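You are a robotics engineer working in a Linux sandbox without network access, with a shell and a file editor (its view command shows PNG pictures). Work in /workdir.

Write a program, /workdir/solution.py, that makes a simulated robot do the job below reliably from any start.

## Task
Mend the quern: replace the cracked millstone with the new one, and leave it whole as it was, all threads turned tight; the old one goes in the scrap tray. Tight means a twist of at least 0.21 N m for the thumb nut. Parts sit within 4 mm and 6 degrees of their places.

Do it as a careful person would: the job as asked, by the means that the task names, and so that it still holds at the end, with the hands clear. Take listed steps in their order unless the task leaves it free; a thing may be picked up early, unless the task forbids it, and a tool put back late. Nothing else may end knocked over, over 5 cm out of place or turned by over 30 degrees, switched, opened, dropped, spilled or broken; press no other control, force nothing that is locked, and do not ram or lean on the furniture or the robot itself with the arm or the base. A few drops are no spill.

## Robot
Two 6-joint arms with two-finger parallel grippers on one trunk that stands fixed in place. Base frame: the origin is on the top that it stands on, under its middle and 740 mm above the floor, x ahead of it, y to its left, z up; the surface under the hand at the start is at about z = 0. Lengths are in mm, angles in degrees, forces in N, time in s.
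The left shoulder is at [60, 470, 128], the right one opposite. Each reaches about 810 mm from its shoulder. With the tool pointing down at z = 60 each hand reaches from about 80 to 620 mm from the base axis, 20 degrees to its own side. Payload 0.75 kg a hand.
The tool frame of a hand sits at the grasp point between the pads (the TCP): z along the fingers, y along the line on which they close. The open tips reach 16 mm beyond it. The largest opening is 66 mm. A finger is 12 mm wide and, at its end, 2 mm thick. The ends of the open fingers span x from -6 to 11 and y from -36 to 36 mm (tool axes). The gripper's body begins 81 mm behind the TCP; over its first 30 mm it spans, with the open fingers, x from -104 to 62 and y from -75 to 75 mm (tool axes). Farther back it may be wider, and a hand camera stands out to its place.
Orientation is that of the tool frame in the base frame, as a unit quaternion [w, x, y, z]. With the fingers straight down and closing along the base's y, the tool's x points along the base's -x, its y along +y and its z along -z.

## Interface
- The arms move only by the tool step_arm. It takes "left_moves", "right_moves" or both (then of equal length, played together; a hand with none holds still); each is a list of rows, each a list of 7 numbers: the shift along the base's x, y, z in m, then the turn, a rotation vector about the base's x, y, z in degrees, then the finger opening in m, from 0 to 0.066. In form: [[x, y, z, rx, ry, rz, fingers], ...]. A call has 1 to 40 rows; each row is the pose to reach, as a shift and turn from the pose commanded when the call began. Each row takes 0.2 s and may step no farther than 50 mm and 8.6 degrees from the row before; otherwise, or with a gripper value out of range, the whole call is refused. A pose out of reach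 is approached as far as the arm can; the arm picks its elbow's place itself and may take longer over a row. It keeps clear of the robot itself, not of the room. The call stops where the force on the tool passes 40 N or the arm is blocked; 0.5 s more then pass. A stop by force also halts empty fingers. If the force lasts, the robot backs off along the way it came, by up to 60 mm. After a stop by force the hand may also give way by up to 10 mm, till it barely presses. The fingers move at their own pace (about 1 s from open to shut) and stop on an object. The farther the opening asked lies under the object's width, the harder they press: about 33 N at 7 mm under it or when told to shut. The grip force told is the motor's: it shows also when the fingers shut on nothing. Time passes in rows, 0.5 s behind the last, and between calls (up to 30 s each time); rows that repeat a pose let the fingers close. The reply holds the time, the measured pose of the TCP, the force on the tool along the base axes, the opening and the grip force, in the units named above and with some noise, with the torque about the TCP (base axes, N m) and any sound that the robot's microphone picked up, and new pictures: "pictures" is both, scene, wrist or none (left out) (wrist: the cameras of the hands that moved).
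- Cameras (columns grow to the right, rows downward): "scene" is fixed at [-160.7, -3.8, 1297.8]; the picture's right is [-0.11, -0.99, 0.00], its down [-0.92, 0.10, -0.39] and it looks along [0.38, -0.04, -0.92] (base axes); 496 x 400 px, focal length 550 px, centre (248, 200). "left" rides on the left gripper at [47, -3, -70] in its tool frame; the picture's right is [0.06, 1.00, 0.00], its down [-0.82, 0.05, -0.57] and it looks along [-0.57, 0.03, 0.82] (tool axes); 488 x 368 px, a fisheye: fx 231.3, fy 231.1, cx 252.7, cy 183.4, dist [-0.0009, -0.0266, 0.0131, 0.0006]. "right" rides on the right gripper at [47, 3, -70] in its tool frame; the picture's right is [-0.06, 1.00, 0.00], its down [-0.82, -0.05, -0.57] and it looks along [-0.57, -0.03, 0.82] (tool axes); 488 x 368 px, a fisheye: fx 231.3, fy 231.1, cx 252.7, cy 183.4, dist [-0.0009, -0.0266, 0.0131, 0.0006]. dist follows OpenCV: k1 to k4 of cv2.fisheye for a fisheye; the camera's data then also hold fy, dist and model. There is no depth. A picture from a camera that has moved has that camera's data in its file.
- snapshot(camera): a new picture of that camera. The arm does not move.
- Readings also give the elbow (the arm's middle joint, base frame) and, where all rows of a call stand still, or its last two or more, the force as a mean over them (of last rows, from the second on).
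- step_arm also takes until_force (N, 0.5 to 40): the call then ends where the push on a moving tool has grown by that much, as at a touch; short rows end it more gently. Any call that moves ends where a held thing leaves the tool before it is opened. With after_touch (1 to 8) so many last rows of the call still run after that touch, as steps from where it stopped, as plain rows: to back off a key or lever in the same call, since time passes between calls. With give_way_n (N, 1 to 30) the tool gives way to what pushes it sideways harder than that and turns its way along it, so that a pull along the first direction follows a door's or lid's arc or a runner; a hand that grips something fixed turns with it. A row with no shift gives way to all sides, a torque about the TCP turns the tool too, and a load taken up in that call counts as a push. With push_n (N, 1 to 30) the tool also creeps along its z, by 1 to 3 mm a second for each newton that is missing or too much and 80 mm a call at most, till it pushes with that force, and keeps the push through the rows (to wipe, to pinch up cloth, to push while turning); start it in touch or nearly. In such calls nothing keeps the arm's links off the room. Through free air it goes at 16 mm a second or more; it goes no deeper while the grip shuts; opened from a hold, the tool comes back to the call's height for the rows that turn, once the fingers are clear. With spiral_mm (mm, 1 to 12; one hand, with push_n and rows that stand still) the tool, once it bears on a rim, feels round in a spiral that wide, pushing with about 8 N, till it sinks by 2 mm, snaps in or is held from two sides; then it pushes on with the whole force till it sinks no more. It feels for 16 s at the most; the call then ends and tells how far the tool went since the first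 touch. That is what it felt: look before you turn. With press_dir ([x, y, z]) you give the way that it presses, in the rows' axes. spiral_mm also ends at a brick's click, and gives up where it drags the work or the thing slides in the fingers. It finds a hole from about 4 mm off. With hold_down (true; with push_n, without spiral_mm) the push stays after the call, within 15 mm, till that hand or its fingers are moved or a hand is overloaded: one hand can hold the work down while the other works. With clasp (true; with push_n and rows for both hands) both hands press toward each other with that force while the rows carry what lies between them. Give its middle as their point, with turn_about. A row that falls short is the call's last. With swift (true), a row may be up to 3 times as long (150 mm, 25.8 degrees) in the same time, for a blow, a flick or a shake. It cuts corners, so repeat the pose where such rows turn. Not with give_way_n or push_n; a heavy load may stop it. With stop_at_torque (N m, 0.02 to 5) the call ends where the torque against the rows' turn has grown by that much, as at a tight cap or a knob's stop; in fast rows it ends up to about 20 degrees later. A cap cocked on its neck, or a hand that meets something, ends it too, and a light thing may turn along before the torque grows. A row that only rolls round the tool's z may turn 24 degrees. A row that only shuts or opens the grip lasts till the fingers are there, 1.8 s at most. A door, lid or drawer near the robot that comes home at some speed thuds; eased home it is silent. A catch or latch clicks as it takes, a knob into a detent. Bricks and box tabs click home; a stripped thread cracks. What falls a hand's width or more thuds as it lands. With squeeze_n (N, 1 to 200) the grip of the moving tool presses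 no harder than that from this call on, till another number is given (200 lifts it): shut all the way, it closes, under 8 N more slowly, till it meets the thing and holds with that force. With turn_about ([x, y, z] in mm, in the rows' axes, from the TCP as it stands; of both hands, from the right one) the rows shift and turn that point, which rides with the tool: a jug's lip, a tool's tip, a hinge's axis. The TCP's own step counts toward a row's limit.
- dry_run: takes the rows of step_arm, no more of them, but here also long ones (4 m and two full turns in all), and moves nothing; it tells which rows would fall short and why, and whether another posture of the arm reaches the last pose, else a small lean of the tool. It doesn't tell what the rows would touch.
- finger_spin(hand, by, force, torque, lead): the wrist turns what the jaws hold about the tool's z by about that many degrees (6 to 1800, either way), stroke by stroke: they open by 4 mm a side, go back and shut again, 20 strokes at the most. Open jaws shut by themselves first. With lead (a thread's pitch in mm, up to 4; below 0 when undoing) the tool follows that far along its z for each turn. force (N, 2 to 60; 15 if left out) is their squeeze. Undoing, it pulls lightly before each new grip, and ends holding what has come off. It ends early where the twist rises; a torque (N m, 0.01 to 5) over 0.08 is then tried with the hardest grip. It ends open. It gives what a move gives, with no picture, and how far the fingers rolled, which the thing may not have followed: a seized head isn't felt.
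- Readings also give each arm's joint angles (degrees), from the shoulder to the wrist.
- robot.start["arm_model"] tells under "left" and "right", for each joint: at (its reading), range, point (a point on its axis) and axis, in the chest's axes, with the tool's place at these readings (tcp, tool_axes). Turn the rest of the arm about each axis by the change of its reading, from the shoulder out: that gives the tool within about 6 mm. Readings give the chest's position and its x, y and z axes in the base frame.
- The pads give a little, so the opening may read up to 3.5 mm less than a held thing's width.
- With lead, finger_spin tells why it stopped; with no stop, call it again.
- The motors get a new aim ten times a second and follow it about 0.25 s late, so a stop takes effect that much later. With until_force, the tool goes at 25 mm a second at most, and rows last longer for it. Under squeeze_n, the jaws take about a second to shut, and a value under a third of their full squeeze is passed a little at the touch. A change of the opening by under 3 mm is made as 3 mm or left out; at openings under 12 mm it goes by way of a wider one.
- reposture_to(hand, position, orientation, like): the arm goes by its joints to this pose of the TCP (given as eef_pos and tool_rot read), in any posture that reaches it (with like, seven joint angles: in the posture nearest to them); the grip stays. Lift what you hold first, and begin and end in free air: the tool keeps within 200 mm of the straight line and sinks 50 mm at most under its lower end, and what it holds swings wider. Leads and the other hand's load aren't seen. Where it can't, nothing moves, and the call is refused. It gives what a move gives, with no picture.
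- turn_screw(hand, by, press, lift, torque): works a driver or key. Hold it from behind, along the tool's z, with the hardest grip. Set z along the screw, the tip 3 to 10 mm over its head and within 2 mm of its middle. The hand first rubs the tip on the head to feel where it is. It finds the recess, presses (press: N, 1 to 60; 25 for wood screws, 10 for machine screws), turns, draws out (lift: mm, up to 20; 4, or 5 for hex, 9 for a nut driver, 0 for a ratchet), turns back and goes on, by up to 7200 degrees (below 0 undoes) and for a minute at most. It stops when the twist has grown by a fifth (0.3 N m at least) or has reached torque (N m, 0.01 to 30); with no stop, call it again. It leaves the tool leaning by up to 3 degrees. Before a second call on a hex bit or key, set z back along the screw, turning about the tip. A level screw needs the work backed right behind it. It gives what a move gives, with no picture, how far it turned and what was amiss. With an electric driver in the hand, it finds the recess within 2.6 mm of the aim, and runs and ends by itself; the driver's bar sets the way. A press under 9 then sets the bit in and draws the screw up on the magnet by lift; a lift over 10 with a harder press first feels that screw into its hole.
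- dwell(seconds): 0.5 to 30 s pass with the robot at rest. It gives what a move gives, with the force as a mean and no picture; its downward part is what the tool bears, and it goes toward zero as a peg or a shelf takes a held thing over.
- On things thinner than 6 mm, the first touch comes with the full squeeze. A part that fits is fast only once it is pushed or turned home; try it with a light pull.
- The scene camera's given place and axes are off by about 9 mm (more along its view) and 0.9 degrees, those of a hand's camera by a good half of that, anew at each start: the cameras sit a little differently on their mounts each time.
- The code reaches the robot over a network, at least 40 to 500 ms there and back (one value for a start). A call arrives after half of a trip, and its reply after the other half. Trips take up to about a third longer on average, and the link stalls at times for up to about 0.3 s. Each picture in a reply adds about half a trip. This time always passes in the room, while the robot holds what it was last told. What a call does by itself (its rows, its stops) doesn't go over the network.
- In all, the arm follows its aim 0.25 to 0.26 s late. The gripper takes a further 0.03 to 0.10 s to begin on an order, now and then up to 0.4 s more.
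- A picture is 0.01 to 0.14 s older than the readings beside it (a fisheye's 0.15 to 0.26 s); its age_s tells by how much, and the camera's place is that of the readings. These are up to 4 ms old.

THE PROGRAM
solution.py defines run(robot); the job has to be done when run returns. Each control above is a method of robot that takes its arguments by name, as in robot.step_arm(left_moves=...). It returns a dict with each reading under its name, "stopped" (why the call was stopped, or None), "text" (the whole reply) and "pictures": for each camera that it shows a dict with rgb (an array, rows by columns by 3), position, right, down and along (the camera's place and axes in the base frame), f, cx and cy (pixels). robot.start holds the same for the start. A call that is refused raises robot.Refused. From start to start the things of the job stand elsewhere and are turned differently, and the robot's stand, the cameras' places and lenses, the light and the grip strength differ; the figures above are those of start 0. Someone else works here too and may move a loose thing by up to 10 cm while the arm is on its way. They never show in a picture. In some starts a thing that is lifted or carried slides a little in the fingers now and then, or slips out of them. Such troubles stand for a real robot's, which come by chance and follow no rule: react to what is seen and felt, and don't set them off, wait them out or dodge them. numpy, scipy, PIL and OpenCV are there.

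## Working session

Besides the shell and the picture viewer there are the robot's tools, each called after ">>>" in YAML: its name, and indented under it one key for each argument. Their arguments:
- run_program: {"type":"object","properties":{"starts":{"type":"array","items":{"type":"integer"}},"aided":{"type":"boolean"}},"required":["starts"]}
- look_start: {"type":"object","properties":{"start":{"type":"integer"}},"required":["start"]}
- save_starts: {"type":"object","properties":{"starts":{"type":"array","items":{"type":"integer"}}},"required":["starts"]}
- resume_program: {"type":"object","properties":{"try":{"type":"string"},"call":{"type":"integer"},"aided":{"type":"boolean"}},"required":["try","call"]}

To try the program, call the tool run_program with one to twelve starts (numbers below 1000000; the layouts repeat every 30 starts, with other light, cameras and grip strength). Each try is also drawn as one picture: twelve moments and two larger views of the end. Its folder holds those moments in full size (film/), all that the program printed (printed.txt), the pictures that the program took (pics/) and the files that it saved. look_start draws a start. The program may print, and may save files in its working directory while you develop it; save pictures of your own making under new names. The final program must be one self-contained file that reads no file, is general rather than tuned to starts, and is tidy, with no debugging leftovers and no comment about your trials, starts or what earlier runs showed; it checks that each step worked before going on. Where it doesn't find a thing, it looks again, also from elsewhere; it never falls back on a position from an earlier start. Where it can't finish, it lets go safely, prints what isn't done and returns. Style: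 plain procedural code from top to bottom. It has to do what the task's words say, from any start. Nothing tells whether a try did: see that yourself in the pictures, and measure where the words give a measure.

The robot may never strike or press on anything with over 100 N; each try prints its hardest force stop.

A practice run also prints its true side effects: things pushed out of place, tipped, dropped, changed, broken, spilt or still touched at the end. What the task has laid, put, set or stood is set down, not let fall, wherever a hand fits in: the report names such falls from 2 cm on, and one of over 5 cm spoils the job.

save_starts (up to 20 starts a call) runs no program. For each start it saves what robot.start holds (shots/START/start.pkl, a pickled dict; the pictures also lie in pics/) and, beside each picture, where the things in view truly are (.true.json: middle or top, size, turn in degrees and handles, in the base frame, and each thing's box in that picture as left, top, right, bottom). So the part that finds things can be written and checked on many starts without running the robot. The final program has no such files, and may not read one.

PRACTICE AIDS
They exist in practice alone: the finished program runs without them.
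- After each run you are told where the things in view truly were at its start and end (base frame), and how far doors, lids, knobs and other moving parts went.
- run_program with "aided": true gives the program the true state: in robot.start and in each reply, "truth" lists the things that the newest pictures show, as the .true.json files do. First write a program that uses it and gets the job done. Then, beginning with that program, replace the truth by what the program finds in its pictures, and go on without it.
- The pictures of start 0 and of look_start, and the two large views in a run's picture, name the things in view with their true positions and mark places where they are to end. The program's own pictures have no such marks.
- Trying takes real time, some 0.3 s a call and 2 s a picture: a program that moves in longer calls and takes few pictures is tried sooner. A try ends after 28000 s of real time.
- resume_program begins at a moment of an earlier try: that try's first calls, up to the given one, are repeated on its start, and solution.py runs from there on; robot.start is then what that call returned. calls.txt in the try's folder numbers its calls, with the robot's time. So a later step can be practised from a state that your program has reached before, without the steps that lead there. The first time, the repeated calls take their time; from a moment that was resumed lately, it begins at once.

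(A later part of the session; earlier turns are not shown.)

```bash
cd /workdir; cat src/g_hands.py
```

```text
# ---------------------------------------------------------------- choosing a hold

def hold_of(part, site, lean=0.0):
    """The tool's pose in the part's frame when it holds it at a site, with the fingertips equally low at any lean."""
    slant = np.radians(0 if part.grasp.righting else abs(lean))
    dip = 9 * np.sin(slant) - (TIP - part.grasp.pad[2]) * (1 - np.cos(slant))
    return up(dip) @ site @ pose(turn=(0, -lean, 0)) @ DOWN @ pose(-part.grasp.pad)


def backed_off(part, hold, distance):
    """Where the tool stands that far before it takes the part: above it, or back along the fingers if it lies askew."""
    return part.at @ hold @ up(-distance) if part.grasp.righting else up(distance) @ part.at @ hold


def clearance(P, part):
    """The least distance of points from the things that stand round a part."""
    least = 99.0
    for other in S.parts:
        x, y, z = put(inv(other.at), P).T
        for kind, *size in other.solids if other is not part else ():
            if kind in ("box", "slot"):
                aside = np.hypot(x - x.clip(*size[:2]), y - y.clip(*size[2:4]))
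            else:
                aside = np.hypot(x - size[0], y - size[1]) - size[2] if len(size) == 5 else np.hypot(x, y) - size[1]
            least = min(least, np.hypot(aside.clip(0), (z - size[-1]).clip(0)).min())
    return least


def over_spindle(at):
    """How far a part at this pose has to rise to be clear of the spindle."""
    return max(0.0, S.base.at[2, 3] + SPINDLE_TOP - at[2, 3]) if apart(at, S.base.at) < 20 else 0.0


def awkwardness(arm, part, hold, places):
    """How ill a hold suits the places of a part; infinite if the arm lacks the reach or the hand the room."""
    wrist, pitch, room, finger_room = 0.0, 90.0, 99.0, 99.0
    for at in places[::-1]:
        outward = spin(heading(arm, at))[:3, 0] * part.spare
        for T in (pose(outward) @ up(max(25, over_spindle(at) + 16)) @ at @ hold, at @ hold):
            q = joints_for(arm, T, 5)
            if q is None:
                return np.inf
            wrist, pitch = max(wrist, abs(q[5])), min(pitch, q[4])
        hull = put(at @ hold, HAND_HULL)
        room = min(room, clearance(hull, part), hull[:, 2].min() - BOARD_Z)
        if apart(at, S.base.at) > 20:
            finger_room = min(finger_room, clearance(put(at @ hold, FINGER_EDGES), part))
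    if min(room, finger_room) < 4:
        return np.inf
    return (10 * max(0, 20 - room) + 10 * max(0, 9 - finger_room) + 0.1 * wrist + 2 * max(0, wrist - 140)
            + 2 * max(0, 30 - pitch))


def righting_hold(arm, part):
    """The best hold on a part that lies askew, with the hand as upright as may be, and how ill it suits."""
    grasp, options = part.grasp, [(None, np.inf)]
    for site, cant, lean in product(grasp.sites, grasp.cants, range(-grasp.lean, grasp.lean + 1, 15)):
        hold = hold_of(part, site @ pose(turn=(cant, 0, 0)), lean)
        slant = 180 - tilt_of(part.at @ hold)
        if slant < 60:
            options.append((hold, awkwardness(arm, part, hold, [part.at]) + 5 * slant + 0.25 * cant ** 2))
    return min(options, key=lambda option: option[1])


def choose_hold(arm, part, goal):
    """The most upright hold in which the arm can take the part from where it is to the goal, or None."""
    if askew(part) != part.grasp.righting:
        return None
    if askew(part):
        return righting_hold(arm, part)[0]
    for lean in range(0, part.grasp.lean + 1, 4):
        options = [(hold_of(part, site, side * lean), 30 * (side < 0) + 20 * (part is S.crank and abs(yaw_of(site)) > 1))
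                   for site in part.grasp.sites for side in ((1, -1) if lean else (1,))]
        costs = [awkwardness(arm, part, hold, [part.at, goal]) + extra for hold, extra in options]
        if min(costs) < np.inf:
            return options[np.argmin(costs)][0]
    return None


def swung(arm, part, place):
    """The part's pose at a place if the arm only swings it there."""
    return pose(place[:3, 3], (0, 0, yaw_of(part.at) + heading(arm, place) - heading(arm, part.at)))


def best_turn(arm, place, angles):
    """The place, turned by that one of the angles which suits the held part best."""
    return min((place @ spin(angle) for angle in angles), key=lambda at: awkwardness(arm, arm.load, inv(arm.held), [at]))


# ---------------------------------------------------------------- picking and placing

def holds(arm, part):
    return -4 < arm.width - part.grasp.width < 2 + 0.4 * max(part.grasp.cants)


def height_of(part):
    """How far a part stands above its seat on the quern."""
    return part.at[2, 3] - S.base.at[2, 3] - part.seat


def look_at(arm, part, radius=0.0):
    """Updates a part's pose, and the quern's if the part sits on it, from the hand's camera."""
    view = photo(arm)
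    if part.mounted:
        if not track_quern(view):
            return False
        part.at = pose((*S.base.at[:2, 3], part.at[2, 3]), (0, 0, yaw_of(part.at)))
        lifted, turned = [up(z) @ part.at for z in (-8, -4, 4, 8)], [part.at @ spin(a) for a in range(8, part.period, 8)]
        return any(observe(view, part, [0.7, 0.7, 3, 0.3, 0.3, 4], guesses=guesses) for guesses in (lifted, turned))
    if askew(part):
        return observe(view, part, [6] * 6)
    seen = observe(view, part, [15, 15, 3, part.wobble, part.wobble, 15], radius)
    if radius and part.solids is STONE:
        seen |= tilt_stone(view, part)
        if seen and part is S.new:
            part.at = turn_stone(view, part, part.at)
    return seen


def nearest_arm(part):
    return min(S.arms.values(), key=lambda arm: stretch(arm, part.at))


def lookouts():
    """Views of the work, one after another: from the scene camera, and from each hand at several places."""
    yield overview()
    for arm in S.arms.values():
        for x, y in LOOKOUTS:
            travel(arm, leaned(arm, aim(arm, (x, y * np.sign(arm.points[0][1]), 250))))
            yield photo(arm)
        yield overview()


def find_again(part, fallen=False):
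    """Looks all round for a lost part, till it is seen well, and takes the best sighting."""
    best = part.at, 0.0
    for view in lookouts():
        sighting = (None, float(track_quern(view))) if part.mounted else spot(view, part, fallen)
        best = max(best, sighting, key=lambda fit: fit[1])
        if best[1] > 0.6:
            break
    for arm in S.arms.values():
        withdraw(arm)
    if best[1] < 0.42:
        raise Stuck(f"the {part.name} was not found")
    if not part.mounted:
        part.at = best[0]


def survey(arm, part, enough):
    """Looks from above for a loose part round its last place. Tells whether it was seen so well."""
    near = apart(part.at, S.base.at) < 120
    target = np.array([*(part.at[:2, 3] + S.base.at[:2, 3]) / 2, 70] if near else [*part.at[:2, 3], BOARD_Z])
    T = viewpoint(arm, target, 0, 0, 0, 150, 220 if near else 160)
    if T is None:
        return False
    travel(arm, T)
    T, sure = spot_near(photo(arm), part)
    if sure > enough:
        part.at, part.mounted = T, part is S.nut and apart(T, S.base.at) < 4 and tilt_of(T) < 12
    return sure > enough


def search_for(arm, part):
    """Finds a part that is not where it was taken to be."""
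    if part.mounted:
        find_again(part)
    elif not survey(arm, part, 0.6):
        find_again(part, fallen=True)
        looker = nearest_arm(part)
        survey(looker, part, 0.5)
        if looker is not arm:
            withdraw(looker)


def close_in(arm, part, hold):
    """Brings the open fingers round the part by sight. Tells whether they got there."""
    for _ in range(4):
        settle(arm, part.at @ hold, 0.9, 1.3, 5)
        if not look_at(arm, part):
            return False
        error = gap(part.at @ hold, arm.at)
        if np.hypot(*error[:2]) < 1.4 and -2 - 1.5 * part.heavy < error[2] < 2 and np.linalg.norm(error[3:]) < 2.5:
            return True
        if np.linalg.norm(error) > 10:
            break
    return False


def take(arm, part):
    """Notes that the hand holds the part."""
    part.home = None if part.mounted else part.at
    arm.load, arm.held, part.mounted = part, inv(arm.at) @ part.at, False
    return True


def square_up(arm):
    """Notes that canted pads have turned the held part till it lies flat on them."""
    cant, pads = np.degrees(np.arctan(arm.held[2, 2] / arm.held[1, 2])), pose(arm.load.grasp.pad)
    arm.held = pads @ pose(turn=(-cant, 0, 0)) @ inv(pads) @ arm.held
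    arm.load.at = arm.at @ arm.held


def pick(arm, part, place):
    """Finds the part with the hand's camera and grips it in a way that suits the goal which place() gives.

    Tells whether there is such a way."""
    if part is S.nut and part.mounted:
        return unscrew(arm)
    for _ in range(6):
        arm.fingers, expected = JAWS, part.at
        hold = choose_hold(arm, part, place())
        hold = choose_hold(arm, part, part.at) if hold is None else hold
        if hold is None:
            return False
        travel(arm, leaned(arm, backed_off(part, hold, 45 if part.mounted else 85)))
        if not look_at(arm, part, 120):
            search_for(arm, part)
            continue
        if apart(part.at, expected) > 25:
            continue
        hold, expected = choose_hold(arm, part, place()), part.at
        if hold is None:
            return False
        if np.linalg.norm(gap(part.at @ hold, arm.at)[3:]) > 25:
            glide(arm, leaned(arm, backed_off(part, hold, 45 if part.mounted else 85)))
        glide(arm, backed_off(part, hold, 35 if askew(part) else 25), 15)
        seen = look_at(arm, part, 10) and np.linalg.norm(gap(part.at, expected)) < 15
        if not seen or joints_for(arm, backed_off(part, hold, 4)) is None:
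            continue
        glide(arm, backed_off(part, hold, 4), 8)
        if close_in(arm, part, hold):
            grip(arm, 0, part.squeeze)
            if holds(arm, part):
                return take(arm, part)
            grip(arm, JAWS)
        glide(arm, leaned(arm, arm.at @ up(-40) if part.grasp.righting else up(40) @ arm.at), 15)
    raise Stuck(f"the {part.name} could not be gripped")


def check_load(arm, view=None):
    """Makes sure that the hand still holds its part and, from a view, finds how it sits in the fingers."""
    part = arm.load
    if not holds(arm, part):
        arm.load = None
        raise Slipped(part.name)
    if any(part.grasp.cants) and arm.width < part.grasp.width + 3:
        square_up(arm)
    if view is None:
        return
    pads = arm.at @ up(10)
    slid = [up(-drop) @ pads @ pose((x, 0, 0), (0, tip, 0)) @ inv(pads) @ part.at for drop in (0, 4, 8, -4)
            for x, tip in ((0, 0), (-4, 0), (4, 0), (0, -7), (0, 7), (0, -15), (0, 15), (0, -25), (0, 25))]
    slid += [part.at @ spin(turn) for turn in (-10, -5, 5, 10)]
    if observe(view, part, [2, 2, 2, part.wobble, part.wobble, 3], guesses=slid):
        arm.held = inv(arm.at) @ part.at


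def lift(arm, height=20.0):
    """Raises the held part straight up, step by step, till it is clear of its support."""
    start, height = arm.at, max(height, over_spindle(arm.load.at) + 8)
    for _ in range(16):
        risen = arm.at[2, 3] - start[2, 3]
        if risen > height:
            return check_load(arm, photo(arm))
        glide(arm, leaned(arm, up(min(risen + (10 if risen < 3 else 20), height + 6)) @ start), 6)
        check_load(arm)
    raise Stuck(f"the {arm.load.name} does not lift")


def lower(arm, goal, depth):
    """Lowers the held part to the goal, and that far past it. Tells whether it came to bear on something."""
    T, free, lag, eased = goal @ inv(arm.held), None, 0.0, lead(arm)
    for _ in range(40):
        above = arm.at[2, 3] - T[2, 3]
        if above < -depth:
            break
        stride = np.clip(0.7 * (above - 5), 3, 20)
        glide(arm, up(above - stride) @ T, max(4, stride / 3))
        check_load(arm)
        sunk = above - (arm.at[2, 3] - T[2, 3])
        lag = lag + stride - sunk if sunk < 0.4 * stride else 0.0
        if lag > 7 or free is not None and arm.force[2] > free + 6.5:
            send(arm, [arm.q] * 2, offset=eased)
            return True
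        if not lag:
            free, eased = arm.force[2] if free is None else (free + arm.force[2]) / 2, lead(arm)
    return False


def release(arm):
    """Opens the fingers and takes them up off the part."""
    arm.load = None
    grip(arm, JAWS)
    glide(arm, leaned(arm, up(45) @ arm.at), 15)


def set_down(arm, goal):
    """Stands the held part on a level place. Tells whether it did; if something is in the way, it keeps it."""
    part = arm.load
    travel(arm, leaned(arm, up(30 if part.heavy else 60) @ goal @ inv(arm.held)))
    check_load(arm, photo(arm))
    for _ in range(2):
        lower(arm, leaned(arm, goal @ inv(arm.held)) @ arm.held, 15)
        check_load(arm, photo(arm))
        if part.at[2, 3] < goal[2, 3] + 8:
            release(arm)
            return look_at(arm, part, 40)
    lift(arm, 30)
    return False


# ---------------------------------------------------------------- onto the spindle

def seat_of(part):
    """Where a part belongs on the quern as that stands now."""
    if part is S.crank:
        turn = wrap(yaw_of(S.new.at) - yaw_of(S.base.at), 90)
        return pose((*S.new.at[:2, 3], S.base.at[2, 3] + CRANK_SEAT), (0, 0, yaw_of(S.base.at) + turn))
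    return S.base.at @ up(part.seat) @ spin(yaw_of(part.at) - yaw_of(S.base.at) if part is S.nut else 0)


def seated(part):
    """Whether a part rests on the spindle at its height and turned as it belongs."""
    turn = wrap(yaw_of(part.at) - yaw_of(seat_of(part)))
    return part.mounted and abs(height_of(part) - part.rest) < 3.2 and abs(turn) < 4.5


def regard(arm):
    """Finds from one picture how the held part sits in the fingers and where the quern stands."""
    view = photo(arm)
    check_load(arm, view)
    seen = track_quern(view, arm.load is not S.new or apart(S.new.at, S.base.at) > 40)
    if seen and arm.load is S.crank:
        observe(view, S.new, [0.7, 0.7, 0.3, 0.3, 0.3, 0.5])
    return seen


def step_aside(arm, T):
    """The pose T, moved so that the camera sees past the held stone, as far as the shoulder bears that."""
    for distance in (70, 50, 30):
        aside = pose(T[:3, 0] * [-distance, -distance, 0]) @ T
        q = joints_for(arm, aside)
        if q is not None and lever(arm, q) < BURDEN:
            return aside
    return T


def survey_seat(arm):
    """Looks past the held part at the quern, then brings the part over the spindle."""
    part = arm.load
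    for _ in range(4):
        T, expected = up(SPINDLE_TOP - part.seat + 14) @ seat_of(part) @ inv(arm.held), S.base.at
        travel(arm, aim(arm, T[:3, 3]) if part is S.nut else step_aside(arm, T) if part is S.new else T)
        if not regard(arm):
            track_quern(overview())
        elif apart(S.base.at, expected) < 15:
            return travel(arm, up(SPINDLE_TOP - part.seat + 14) @ seat_of(part) @ inv(arm.held), 15)
    raise Stuck("the quern was not found")


def hover(arm, height, across):
    """Holds the part that high over its seat, in line with the spindle, by sight."""
    part = arm.load
    for _ in range(4):
        settle(arm, up(height) @ seat_of(part) @ inv(arm.held), across, 2.0, 6)
        regard(arm)
        error = gap(up(height) @ seat_of(part), part.at)
        log("hover", error)
        if np.hypot(*error[:2]) < 1.5 * across and np.linalg.norm(error[3:]) < 1.5:
            return


def feel(arm):
    """Lets the robot feel for the fit with a small spiral, pressing straight down."""
    send(arm, [arm.q] * 2, push_n=5, spiral_mm=3, press_dir=[0, 0, -1])
    check_load(arm)


def slip_on(arm):
    """Slips the held part down the spindle till it rests. Tells whether it got there."""
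    part = arm.load
    tip, passed = SPINDLE_TOP - part.seat, (part.catch + max(part.rest, part.catch - 10)) / 2
    if part.catch < tip - 5:
        hover(arm, tip + 6, 1.0)
        lower(arm, up(part.catch + 8) @ seat_of(part), 0)
    hover(arm, part.catch + 6, 0.6)
    for attempt in range(3):
        bears = lower(arm, up(part.catch) @ seat_of(part), 12)
        if not bears:
            lower(arm, up(part.rest) @ seat_of(part), 12)
        regard(arm)
        log("slip_on", attempt, bears, height_of(part)); tr("millstone", "quern crank", "thumb nut", "quern base")
        if height_of(part) < part.rest + 3.2:
            return True
        if height_of(part) > passed and attempt < 2:
            feel(arm)
    return False


def mount(arm):
    """Puts the held part on the spindle. Tells whether it sits there; if it does not fit, the hand keeps it."""
    part = arm.load
    survey_seat(arm)
    if not slip_on(arm):
        lift(arm, 5)
        return False
    part.mounted = True
    release(arm)
    part.at = up(part.rest) @ seat_of(part) if part is not S.new else pose(seat_of(part)[:3, 3], (0, 0, yaw_of(part.at)))
    return look_at(arm, part) and seated(part)


# ---------------------------------------------------------------- the thread

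def nut_hold(arm):
    """The hold on the mounted nut with the wrist as it stands."""
    upright = pose(S.nut.at[:3, 3]) @ hold_of(S.nut, pose(S.nut.grasp.anchor) @ spin(yaw_of(arm.at) + 180))
    T = leaned(arm, upright)
    return inv(S.nut.at) @ pose(put(upright, S.nut.grasp.pad) - put(T, S.nut.grasp.pad)) @ T


def grip_nut(arm, wrist, squeeze):
    """Rolls the open hand to that wrist angle and grips the nut on the spindle."""
    arm.fingers = NUT_JAWS
    for _ in range(6):
        above = up(25) @ S.nut.at @ nut_hold(arm)
        if apart(arm.at, above) > 6:
            travel(arm, aim(arm, above[:3, 3]))
            align_command(arm)
            if not look_at(arm, S.nut):
                find_again(S.nut)
            continue
        if abs(wrist - rolled(arm)) > 5:
            over_crank = arm.at[2, 3] - TIP - S.base.at[2, 3] - NUT_SEAT
            if over_crank < 10:
                glide(arm, up(12 - over_crank) @ arm.at, 6)
            roll(arm, wrist - rolled(arm))
        if close_in(arm, S.nut, nut_hold(arm)):
            grip(arm, 0, squeeze)
            if holds(arm, S.nut):
                return
            grip(arm, NUT_JAWS)
        glide(arm, up(25) @ arm.at, 15)
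        if not look_at(arm, S.nut):
            find_again(S.nut)
    raise Stuck("the thumb nut could not be gripped")


def unscrew(arm):
    """Undoes the nut stroke by stroke till a light pull takes it off the thread. The hand keeps it."""
    for _ in range(14):
        grip_nut(arm, -STROKE, S.nut.squeeze)
        height, held = height_of(S.nut), inv(arm.at) @ S.nut.at
        roll(arm, STROKE - rolled(arm))
        log("stroke from", height); tr("thumb nut", "quern base")
        if height > S.nut.rest - 1.2 and holds(arm, S.nut):
            here, free = arm.at, lead(arm)
            glide(arm, up(9) @ here, 4)
            if holds(arm, S.nut) and arm.at[2, 3] - here[2, 3] > 1.5 and arm.force[2] > -8:
                S.nut.at = arm.at @ held
                return take(arm, S.nut)
            send(arm, [arm.q] * 2, offset=free)
        grip(arm, NUT_JAWS)
    raise Stuck("the thumb nut does not come off")


def pull_tight(arm):
    """Turns the seated nut on by small steps. Tells whether it has borne the full twist."""
    for _ in range(20):
        if not holds(arm, S.nut) or rolled(arm) < -STROKE - 6:
            break
        if arm.twist > TIGHT:
            return True
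        roll(arm, -1.5)
    return False


def screw_down(arm):
    """Turns the nut down stroke by stroke, and tight, pressing lightly so that the thread does not lift the quern."""
    align_command(arm)
    for _ in range(16):
        seated = height_of(S.nut) < 1.2
        grip_nut(arm, STROKE / 2 if seated else STROKE, 200 if height_of(S.nut) < 3.5 else S.nut.squeeze)
        height = height_of(S.nut)
        glide(arm, up(-3) @ arm.at, 4)
        stopped = roll(arm, -STROKE - rolled(arm), 5 if height < 3.2 else 20, stop_at_torque=SEATED)["stopped"]
        tight = stopped and height < 3.2 and pull_tight(arm)
        log("stroke from", height, stopped, tight, arm.twist); tr("thumb nut", "quern base")
        grip(arm, NUT_JAWS)
        if stopped:
            glide(arm, up(22) @ arm.at, 15)
            align_command(arm)
            if look_at(arm, S.nut) and tight and height_of(S.nut) < 2:
                return
    raise Stuck("the thumb nut does not go tight")
```

```bash
cd /workdir; cat src/h_job.py; cat src/c_motion.py
```

```text
# ---------------------------------------------------------------- the job

def prepare(robot):
    """Calibrates the arms and finds the quern, the new stone and the tray."""
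    S.robot, S.scene_fix, S.eye = robot, np.eye(4), robot.start["pictures"]["scene"]["position"]
    make_parts()
    S.arms = {hand: make_arm(hand, robot.start) for hand in HANDS}
    for arm in S.arms.values():
        withdraw(arm)
        align_command(arm)
    calibrate()
    for part in (S.old, S.crank, S.nut):
        part.at, part.mounted = S.base.at @ up(part.seat), True
    find_again(S.new)
    find_again(S.tray)


def work_with(arm):
    for other in S.arms.values():
        if other is not arm:
            withdraw(other)


def fetch_fallen(arm, part):
    """Finds a part that has left the fingers: on the spindle, or wherever it has fallen."""
    grip(arm, JAWS)
    fell, part.mounted = part.at, part is not S.nut and apart(part.at, S.base.at) < 20
    glide(arm, leaned(arm, up(30) @ arm.at), 15)
    if part.mounted:
        part.at = pose(put(S.base.at, (0, 0, part.seat)), (0, 0, yaw_of(fell)))
        part.mounted = look_at(arm, part)
    if not part.mounted:
        part.at = pose((*fell[:2, 3], BOARD_Z))
        search_for(arm, part)


def tipping_pose(arm, places):
    """How to stand the held part on one of the places, leaning so little that it tips upright when it is let go."""
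    part, hold, points, options = arm.load, inv(arm.held), skeleton(arm.load), [(np.inf, None)]
    hanging = pose(turn=rotvec((DOWN @ arm.held)[:3, :3]))
    axis = np.cross(hanging[:3, 2], (0, 0, 1))
    for tilt in (0, 15, 30, 34, 38, 42, 48, 54):
        turn = resting(part, pose(turn=axis / (np.linalg.norm(axis) + 1e-9) * max(0, tilt_of(hanging) - tilt)) @ hanging)
        for place, angle in product(places, range(0, 360, 15)):
            goal = place @ spin(angle) @ turn
            footprint = np.vstack([put(goal, points), put(place @ spin(angle), points)]) * [1, 1, 0]
            room = clearance(footprint, part)
            if room > 8:
                options.append((awkwardness(arm, part, hold, [up(8) @ goal]) + 10 * max(0, 30 - room) + 20 * tilt, goal))
    cost, goal = min(options, key=lambda option: option[0])
    if cost == np.inf:
        raise Stuck(f"the {part.name} cannot be set upright")
    return goal


def set_right(part):
    """Takes up a part that lies askew, with the arm and the grasp that suit best, and tips it upright on a free place."""
    usual, options = part.grasp, []
    for arm in S.arms.values():
        for part.grasp in part.rescues:
            options.append((righting_hold(arm, part)[1] + 0.2 * stretch(arm, part.at), arm, part.grasp))
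    cost, arm, part.grasp = min(options, key=lambda option: option[0])
    log("set_right", [(round(c) if c < np.inf else c, a.name, g.width) for c, a, g in options])
    if cost == np.inf:
        raise Stuck(f"the {part.name} cannot be taken from where it lies")
    places = open_places(overview())
    if part.at[2, 3] < BOARD_Z + 25:
        places.append(pose((*part.at[:2, 3], BOARD_Z)))
    with suppress(Slipped):
        if pick(arm, part, lambda: part.at):
            lift(arm, 30)
            goal = tipping_pose(arm, places)
            log("tip at", show(goal), "hand", show(goal @ inv(arm.held)))
            travel(arm, leaned(arm, up(30) @ goal @ inv(arm.held)))
            lower(arm, goal, 20)
            arm.load = None
            grip(arm, arm.width + 20)
            glide(arm, arm.at @ up(-45), 10)
    part.grasp = usual
    fetch_fallen(arm, part)


def rearrange(arm, part, goal):
    """Puts a loose part down anew, because the arm cannot take it to the goal as it lies.

    The crank or the nut goes to a free place; a stone is turned so that the arm only has to swing it."""
    if part.mounted or part.grasp is part.makeshift:
        raise Stuck(f"the {part.name} cannot be taken from where it lies")
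    usual, part.grasp = part.grasp, part.makeshift
    if part.heavy:
        turned = part.at @ spin(yaw_of(goal) - yaw_of(swung(arm, part, goal)))
        shift(arm, part, lambda: turned, lambda arm: set_down(arm, turned))
    else:
        park(nearest_arm(part), part, free_places(overview(), arm)[part is S.nut])
    part.grasp = usual


def shift(arm, part, place, deliver):
    """Takes a part to the goal that place() gives and deliver() reaches; fetches it again if that fails."""
    work_with(arm)
    for _ in range(10):
        try:
            if arm.load is None:
                if not pick(arm, part, place):
                    if askew(part):
                        set_right(part)
                    else:
                        rearrange(arm, part, place())
                    work_with(arm)
                    continue
                lift(arm)
            elif over_spindle(part.at) > 0:
                lift(arm)
            if deliver(arm):
                return
            if arm.load is None:
                fetch_fallen(arm, part)
        except Slipped:
            print(f"The {part.name} slipped out of the fingers; looking for it.")
            fetch_fallen(arm, part)
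        if deliver is mount and seated(part):
            return
    raise Stuck(f"the {part.name} could not be put in its place")


def park(arm, part, place):
    """Lays the crank or the nut aside on the board."""
    def deliver(arm):
        nonlocal place
        if set_down(arm, best_turn(arm, place, range(0, 360, 180 if part is S.crank else 15))):
            return True
        place = free_places(overview(), arm)[part is S.nut]
        return False

    def goal():
        near = swung(arm, part, place)
        return near if part is S.nut else place @ spin(180 * (abs(wrap(yaw_of(near) - yaw_of(place))) > 90))

    shift(arm, part, goal, deliver)


def in_tray():
    x, y, z = put(inv(S.tray.at), S.old.at[:3, 3])
    return max(abs(x), abs(y)) < 24 and z < 12 and tilt_of(S.old.at) < 10


def scrap(arm):
    """Brings the stone over the tray, makes sure that the tray is still there, and stands the stone in it."""
    def goal():
        return best_turn(arm, S.tray.at @ up(4), range(0, 360, 15))

    travel(arm, leaned(arm, up(30) @ goal() @ inv(arm.held)))
    view = photo(arm)
    check_load(arm, view)
    T, sure = refine([view], TRAY, S.tray.at, [3, 3, 2, 0.3, 0.3, 3], screens(S.tray))
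    log("tray check %.2f" % sure, show(T), gap(T, S.tray.at))
    if sure < 0.75 or apart(T, S.tray.at) > 9:
        find_again(S.tray)
    if set_down(arm, goal()):
        return look_at(arm, S.tray, 120) and in_tray()
    find_again(S.tray)
    return False


def take_off_nut():
    arm = nearest_arm(S.base)
    S.crank_place, nut_place = free_places(overview(), arm)
    park(arm, S.nut, nut_place)


def take_off_crank():
    park(nearest_arm(S.base), S.crank, S.crank_place)


def scrap_old_stone():
    arm = nearest_arm(S.tray)
    shift(arm, S.old, lambda: swung(arm, S.old, S.tray.at @ up(4)), scrap)


def fit_new_stone():
    shift(nearest_arm(S.new), S.new, lambda: seat_of(S.new), mount)


def fit_crank():
    shift(nearest_arm(S.base), S.crank, lambda: seat_of(S.crank), mount)


def fit_nut():
    arm = nearest_arm(S.base)
    shift(arm, S.nut, lambda: swung(arm, S.nut, seat_of(S.nut)), mount)
    screw_down(arm)


def put_back(arm):
    """Stands the held part where it was picked up or, if it came off the quern, on what is under it."""
    part = arm.load
    if part.home is not None:
        lift(arm, 5)
        set_down(arm, part.home)
    if arm.load is not None:
        lower(arm, pose((*part.at[:2, 3], BOARD_Z), (0, 0, yaw_of(part.at))), 20)


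def let_go():
    """Sets down whatever a hand still holds and takes both hands clear."""
    for arm in S.arms.values():
        try:
            if arm.load is not None:
                put_back(arm)
        except (Stuck, Slipped, S.robot.Refused) as trouble:
            print(f"The {arm.name} hand could not set its load down: {trouble}.")
        try:
            arm.load = None
            grip(arm, JAWS)
            withdraw(arm)
        except (Stuck, S.robot.Refused) as trouble:
            print(f"The {arm.name} hand could not be taken clear: {trouble}.")


STEPS = [("take off the thumb nut", take_off_nut), ("take off the crank", take_off_crank),
         ("put the cracked stone in the scrap tray", scrap_old_stone), ("fit the new stone", fit_new_stone),
         ("fit the crank", fit_crank), ("fit and tighten the thumb nut", fit_nut)]


def run(robot):
    done = 0
    try:
        prepare(robot)
        for _, action in STEPS:
            action()
            done += 1
        print("The quern is mended.")
    except (Stuck, robot.Refused) as trouble:
        print(f"Stopped: {trouble}. Not done: " + "; ".join(name for name, _ in STEPS[done:]) + ".")
    let_go()
# ---------------------------------------------------------------- motion

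def call(control, **arguments):
    reply = getattr(S.robot, control)(**arguments)
    for arm in S.arms.values():
        read_arm(arm, reply)
        if arm.load is not None:
            arm.load.at = arm.at @ arm.held
    return reply


def lead(arm):
    """How far the command leads the joints, friction aside."""
    return arm.command - arm.q - arm.slack


def send(arm, goals, offset=None, **options):
    """Plays joint goals, one a row, and takes up each joint's friction ahead of its move.

    The command leads the goals by offset; if none is given, by as much as it leads the joints now."""
    last, origin, rows = arm.q, forward(arm, arm.command)[0], []
    offset = lead(arm) if offset is None else offset
    offset[1] = max(offset[1], -LEAD)
    for q in goals:
        arm.slack = np.clip(arm.slack + 8 * (q - last), 0, SLACK)
        before, arm.command, last = arm.command, q + offset + arm.slack, q
        stride = np.linalg.norm(gap(forward(arm, arm.command)[0], forward(arm, before)[0]).reshape(2, 3), axis=1)
        limit = [47, 23 if np.allclose(before[:5], arm.command[:5]) else 8]
        for command in np.linspace(before, arm.command, int(max(stride / limit)) + 2)[1:]:
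            change = gap(forward(arm, command)[0], origin)
            rows.append([*map(float, change / [1000, 1000, 1000, 1, 1, 1]), arm.fingers / 1000])
    reply = call("step_arm", **{arm.name + "_moves": rows}, pictures="none", **options)
    if "out of reach" in reply["text"] or "push_n" in options:
        arm.command = arm.q + offset + arm.slack
    arm.slack = np.clip(arm.slack + last - arm.q, 0, SLACK)
    if reply["stopped"]:
        arm.command, arm.slack = arm.q - [0, 0.4, 0.2, 0, 0, 0], SLACK * [0.5, 1, 1, 0.5, 0.5, 0.5]
    return reply


def path(arm, start, end, pace):
    """Joint goals that take the tool along a straight line, easing in at the end.

    An outstretched arm goes slowly, the more so with a heavy load."""
    a, b = true_pose(arm, start)[:3, 3], true_pose(arm, end)[:3, 3]
    count, goals = int(np.linalg.norm(b - a) / pace) + 1, [start]
    for f in np.r_[np.arange(1, count), count - 0.3, count] / count:
        q = start + f * (end - start)
        straight = inverse(arm, pose(a + f * (b - a) - true_pose(arm, q)[:3, 3]) @ forward(arm, q)[0], q)
        q = q if straight is None or abs(straight - q).max() > 25 else straight
        change = forward(arm, q)[1] * (q - goals[-1])
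        rate = max(0.25, (q[2] - 25) / 50) * (1 if arm.load is not None and arm.load.heavy else 4)
        pieces = max(np.linalg.norm(change[:3].sum(1)) / 32, np.linalg.norm(change[3:].sum(1)) / 6,
                     *abs(q - goals[-1]) / np.minimum(6, [6, rate, 2 * rate, 6, 6, 6]))
        goals += list(np.linspace(goals[-1], q, int(pieces) + 2)[1:])
    return goals[1:]


def glide(arm, T, pace=25.0):
    """Moves the tool straight to T, leaning only if it must, and aiming anew after each stretch. Returns the last reply."""
    end = joints_for(arm, T, 1)
    end = joints_for(arm, leaned(arm, T), 1) if end is None else end
    if end is None:
        raise Stuck(f"the {arm.name} arm does not reach {np.round(T[:3, 3])}")
    for _ in range(12):
        goals = path(arm, arm.q, end, pace)
        reply = send(arm, goals if len(goals) <= 24 else goals[:18])
        if arm.load is not None:
            check_load(arm)
        if reply["stopped"] or len(goals) <= 24:
            break
    return reply


def settle(arm, T, across=0.6, along=1.0, tries=8):
    """Creeps to T, sparing the sticky shoulder and elbow where it can. Tells whether it got there."""
    weight, free = 1 / np.array([across, across, along, 0.7, 0.7, 0.7]), lead(arm)
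    for left in range(tries, -1, -1):
        error = gap(T, arm.at) * weight
        if max(np.hypot(*error[:2]), abs(error[2]), np.hypot(*error[3:5]), abs(error[5])) < 1:
            return True
        if arm.force[2] > 9:
            send(arm, [arm.q] * 2, offset=free)
            break
        if left:
            J, options = forward(arm, arm.q)[1] * weight[:, None], []
            for moving in ([1, 1, 1, 1, 1, 1], [1, 0, 1, 1, 1, 1], [1, 1, 0, 1, 1, 1], [1, 0, 0, 1, 1, 1]):
                change = np.linalg.lstsq(J * moving, error, rcond=None)[0]
                options.append((np.sum((error - J @ change) ** 2) + 0.3 * (moving[1] + moving[2]), change))
            change = 0.85 * min(options, key=lambda option: option[0])[1]
            change *= min(1, 8 / abs(change).max())
            count = 2 + int(np.linalg.norm(gap(T, arm.at)) / 5)
            send(arm, [arm.q + change * k / count for k in range(1, count + 1)])
    return False


def roll(arm, angle, pace=20.0, **options):
    """Turns the wrist alone; a positive angle is counter-clockwise from above."""
    turn = angle * np.sign(forward(arm, arm.q)[1][5, 5]) * np.eye(6)[5]
    calls = int(abs(angle) / 170) + 1
    for _ in range(calls):
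        count = int(abs(angle) / calls / pace) + 1
        reply = send(arm, [arm.q + turn * k / count / calls for k in range(1, count + 1)], **options)
        if reply["stopped"]:
            break
    return reply


def rolled(arm):
    """How far the wrist stands from its middle, counter-clockwise from above."""
    return arm.q[5] * np.sign(forward(arm, arm.q)[1][5, 5])


def grip(arm, opening, squeeze=200):
    """Opens or shuts the fingers where the hand stands. Returns their width."""
    arm.fingers = opening
    send(arm, [arm.q] * 2, squeeze_n=squeeze)
    return arm.width


def photo(arm=None):
    """A new view from a hand's camera, or from the scene camera."""
    call("dwell", seconds=0.5)
    camera = arm.name if arm else "scene"
    return make_view(S.robot.snapshot(camera=camera)["pictures"][camera], arm)


def leaned(arm, T):
    """The pose T, leaning away from the shoulder or toward the trunk as far as the arm needs to reach it."""
    outward, aside = spin(heading(arm, T))[:3, :2].T * [[-np.sign(arm.points[0][1])], [-1]]
    for lean in range(0, 40, 3):
        for axis in (aside, outward, (aside + outward) / np.sqrt(2)):
            if joints_for(arm, up(5) @ moved(T, np.r_[0, 0, 0, lean * axis])) is not None:
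                return moved(T, np.r_[0, 0, 0, lean * axis])
    return T


def draw_in(arm):
    """Swings a stone in by the wrist, at its height, where it is too far out for the shoulder to lift."""
    goals = [arm.q]
    while lever(arm, goals[-1]) > BURDEN and len(goals) < 25:
        rise = forward(arm, goals[-1])[1][2]
        goals.append(goals[-1] + [0, 0, -2 * rise[4] / rise[2], 0, 2, 0])
    if len(goals) > 1:
        send(arm, goals[1:])
        check_load(arm)


def travel(arm, T, pace=28.0):
    """Takes the tool, and what it holds, to T over whatever stands between; after a stop it rises again."""
    for _ in range(6):
        line = np.linspace(arm.at[:2, 3], T[:2, 3], 30)
        if np.linalg.norm(line[0] - line[-1]) > 12:
            near = np.linalg.norm(line - S.base.at[:2, 3], axis=1).min() < (250 if arm.load is S.crank else 170)
            top = BOARD_Z + (65 if not near else CRANK_SEAT + 49 if S.crank.mounted else SPINDLE_TOP)
            height = top + 14 + (TIP if arm.load is None else arm.load.grasp.hang + 8 * arm.load.heavy)
            if arm.at[2, 3] < height - 6:
                glide(arm, leaned(arm, up(height + 2 - arm.at[2, 3]) @ arm.at), pace)
                continue
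            if arm.load is not None and arm.load.heavy and stretch(arm, T) < stretch(arm, arm.at) - 30:
                draw_in(arm)
            if T[2, 3] < height - 3 and glide(arm, leaned(arm, up(height - T[2, 3]) @ T), pace)["stopped"]:
                continue
        if not glide(arm, T, pace if T[2, 3] > arm.at[2, 3] - 20 else 15)["stopped"]:
            return
    raise Stuck(f"the {arm.name} arm's way is blocked")


def rest_pose(arm):
    """A pose beside the board; the farther to that side the scene camera stands, the farther out."""
    side = np.sign(arm.points[0][1])
    out = np.clip(480 + (side * S.eye[1] - 400) * 480 / S.eye[2], 440, 620)
    return aim(arm, (290 - 0.3 * (out - 440), side * out, 250))


def withdraw(arm):
    """Takes a hand up and out to its side, clear of the work and of the scene camera's view."""
    if apart(arm.at, rest_pose(arm)) > 40:
        if arm.at[2, 3] < 200:
            glide(arm, leaned(arm, up(205 - arm.at[2, 3]) @ arm.at))
        glide(arm, rest_pose(arm), 32)


def align_command(arm):
    """Sets the arm's commanded pose anew, so that the program knows it exactly."""
    T = forward(arm, arm.command)[0]
    turn = np.radians(rotvec(T[:3, :3]))
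    half = np.linalg.norm(turn) / 2
    with suppress(S.robot.Refused):
        call("reposture_to", hand=arm.name, position=T[:3, 3].tolist(),
             orientation=[float(np.cos(half)), *(np.sin(half) / 2 / half * turn).tolist()])
```

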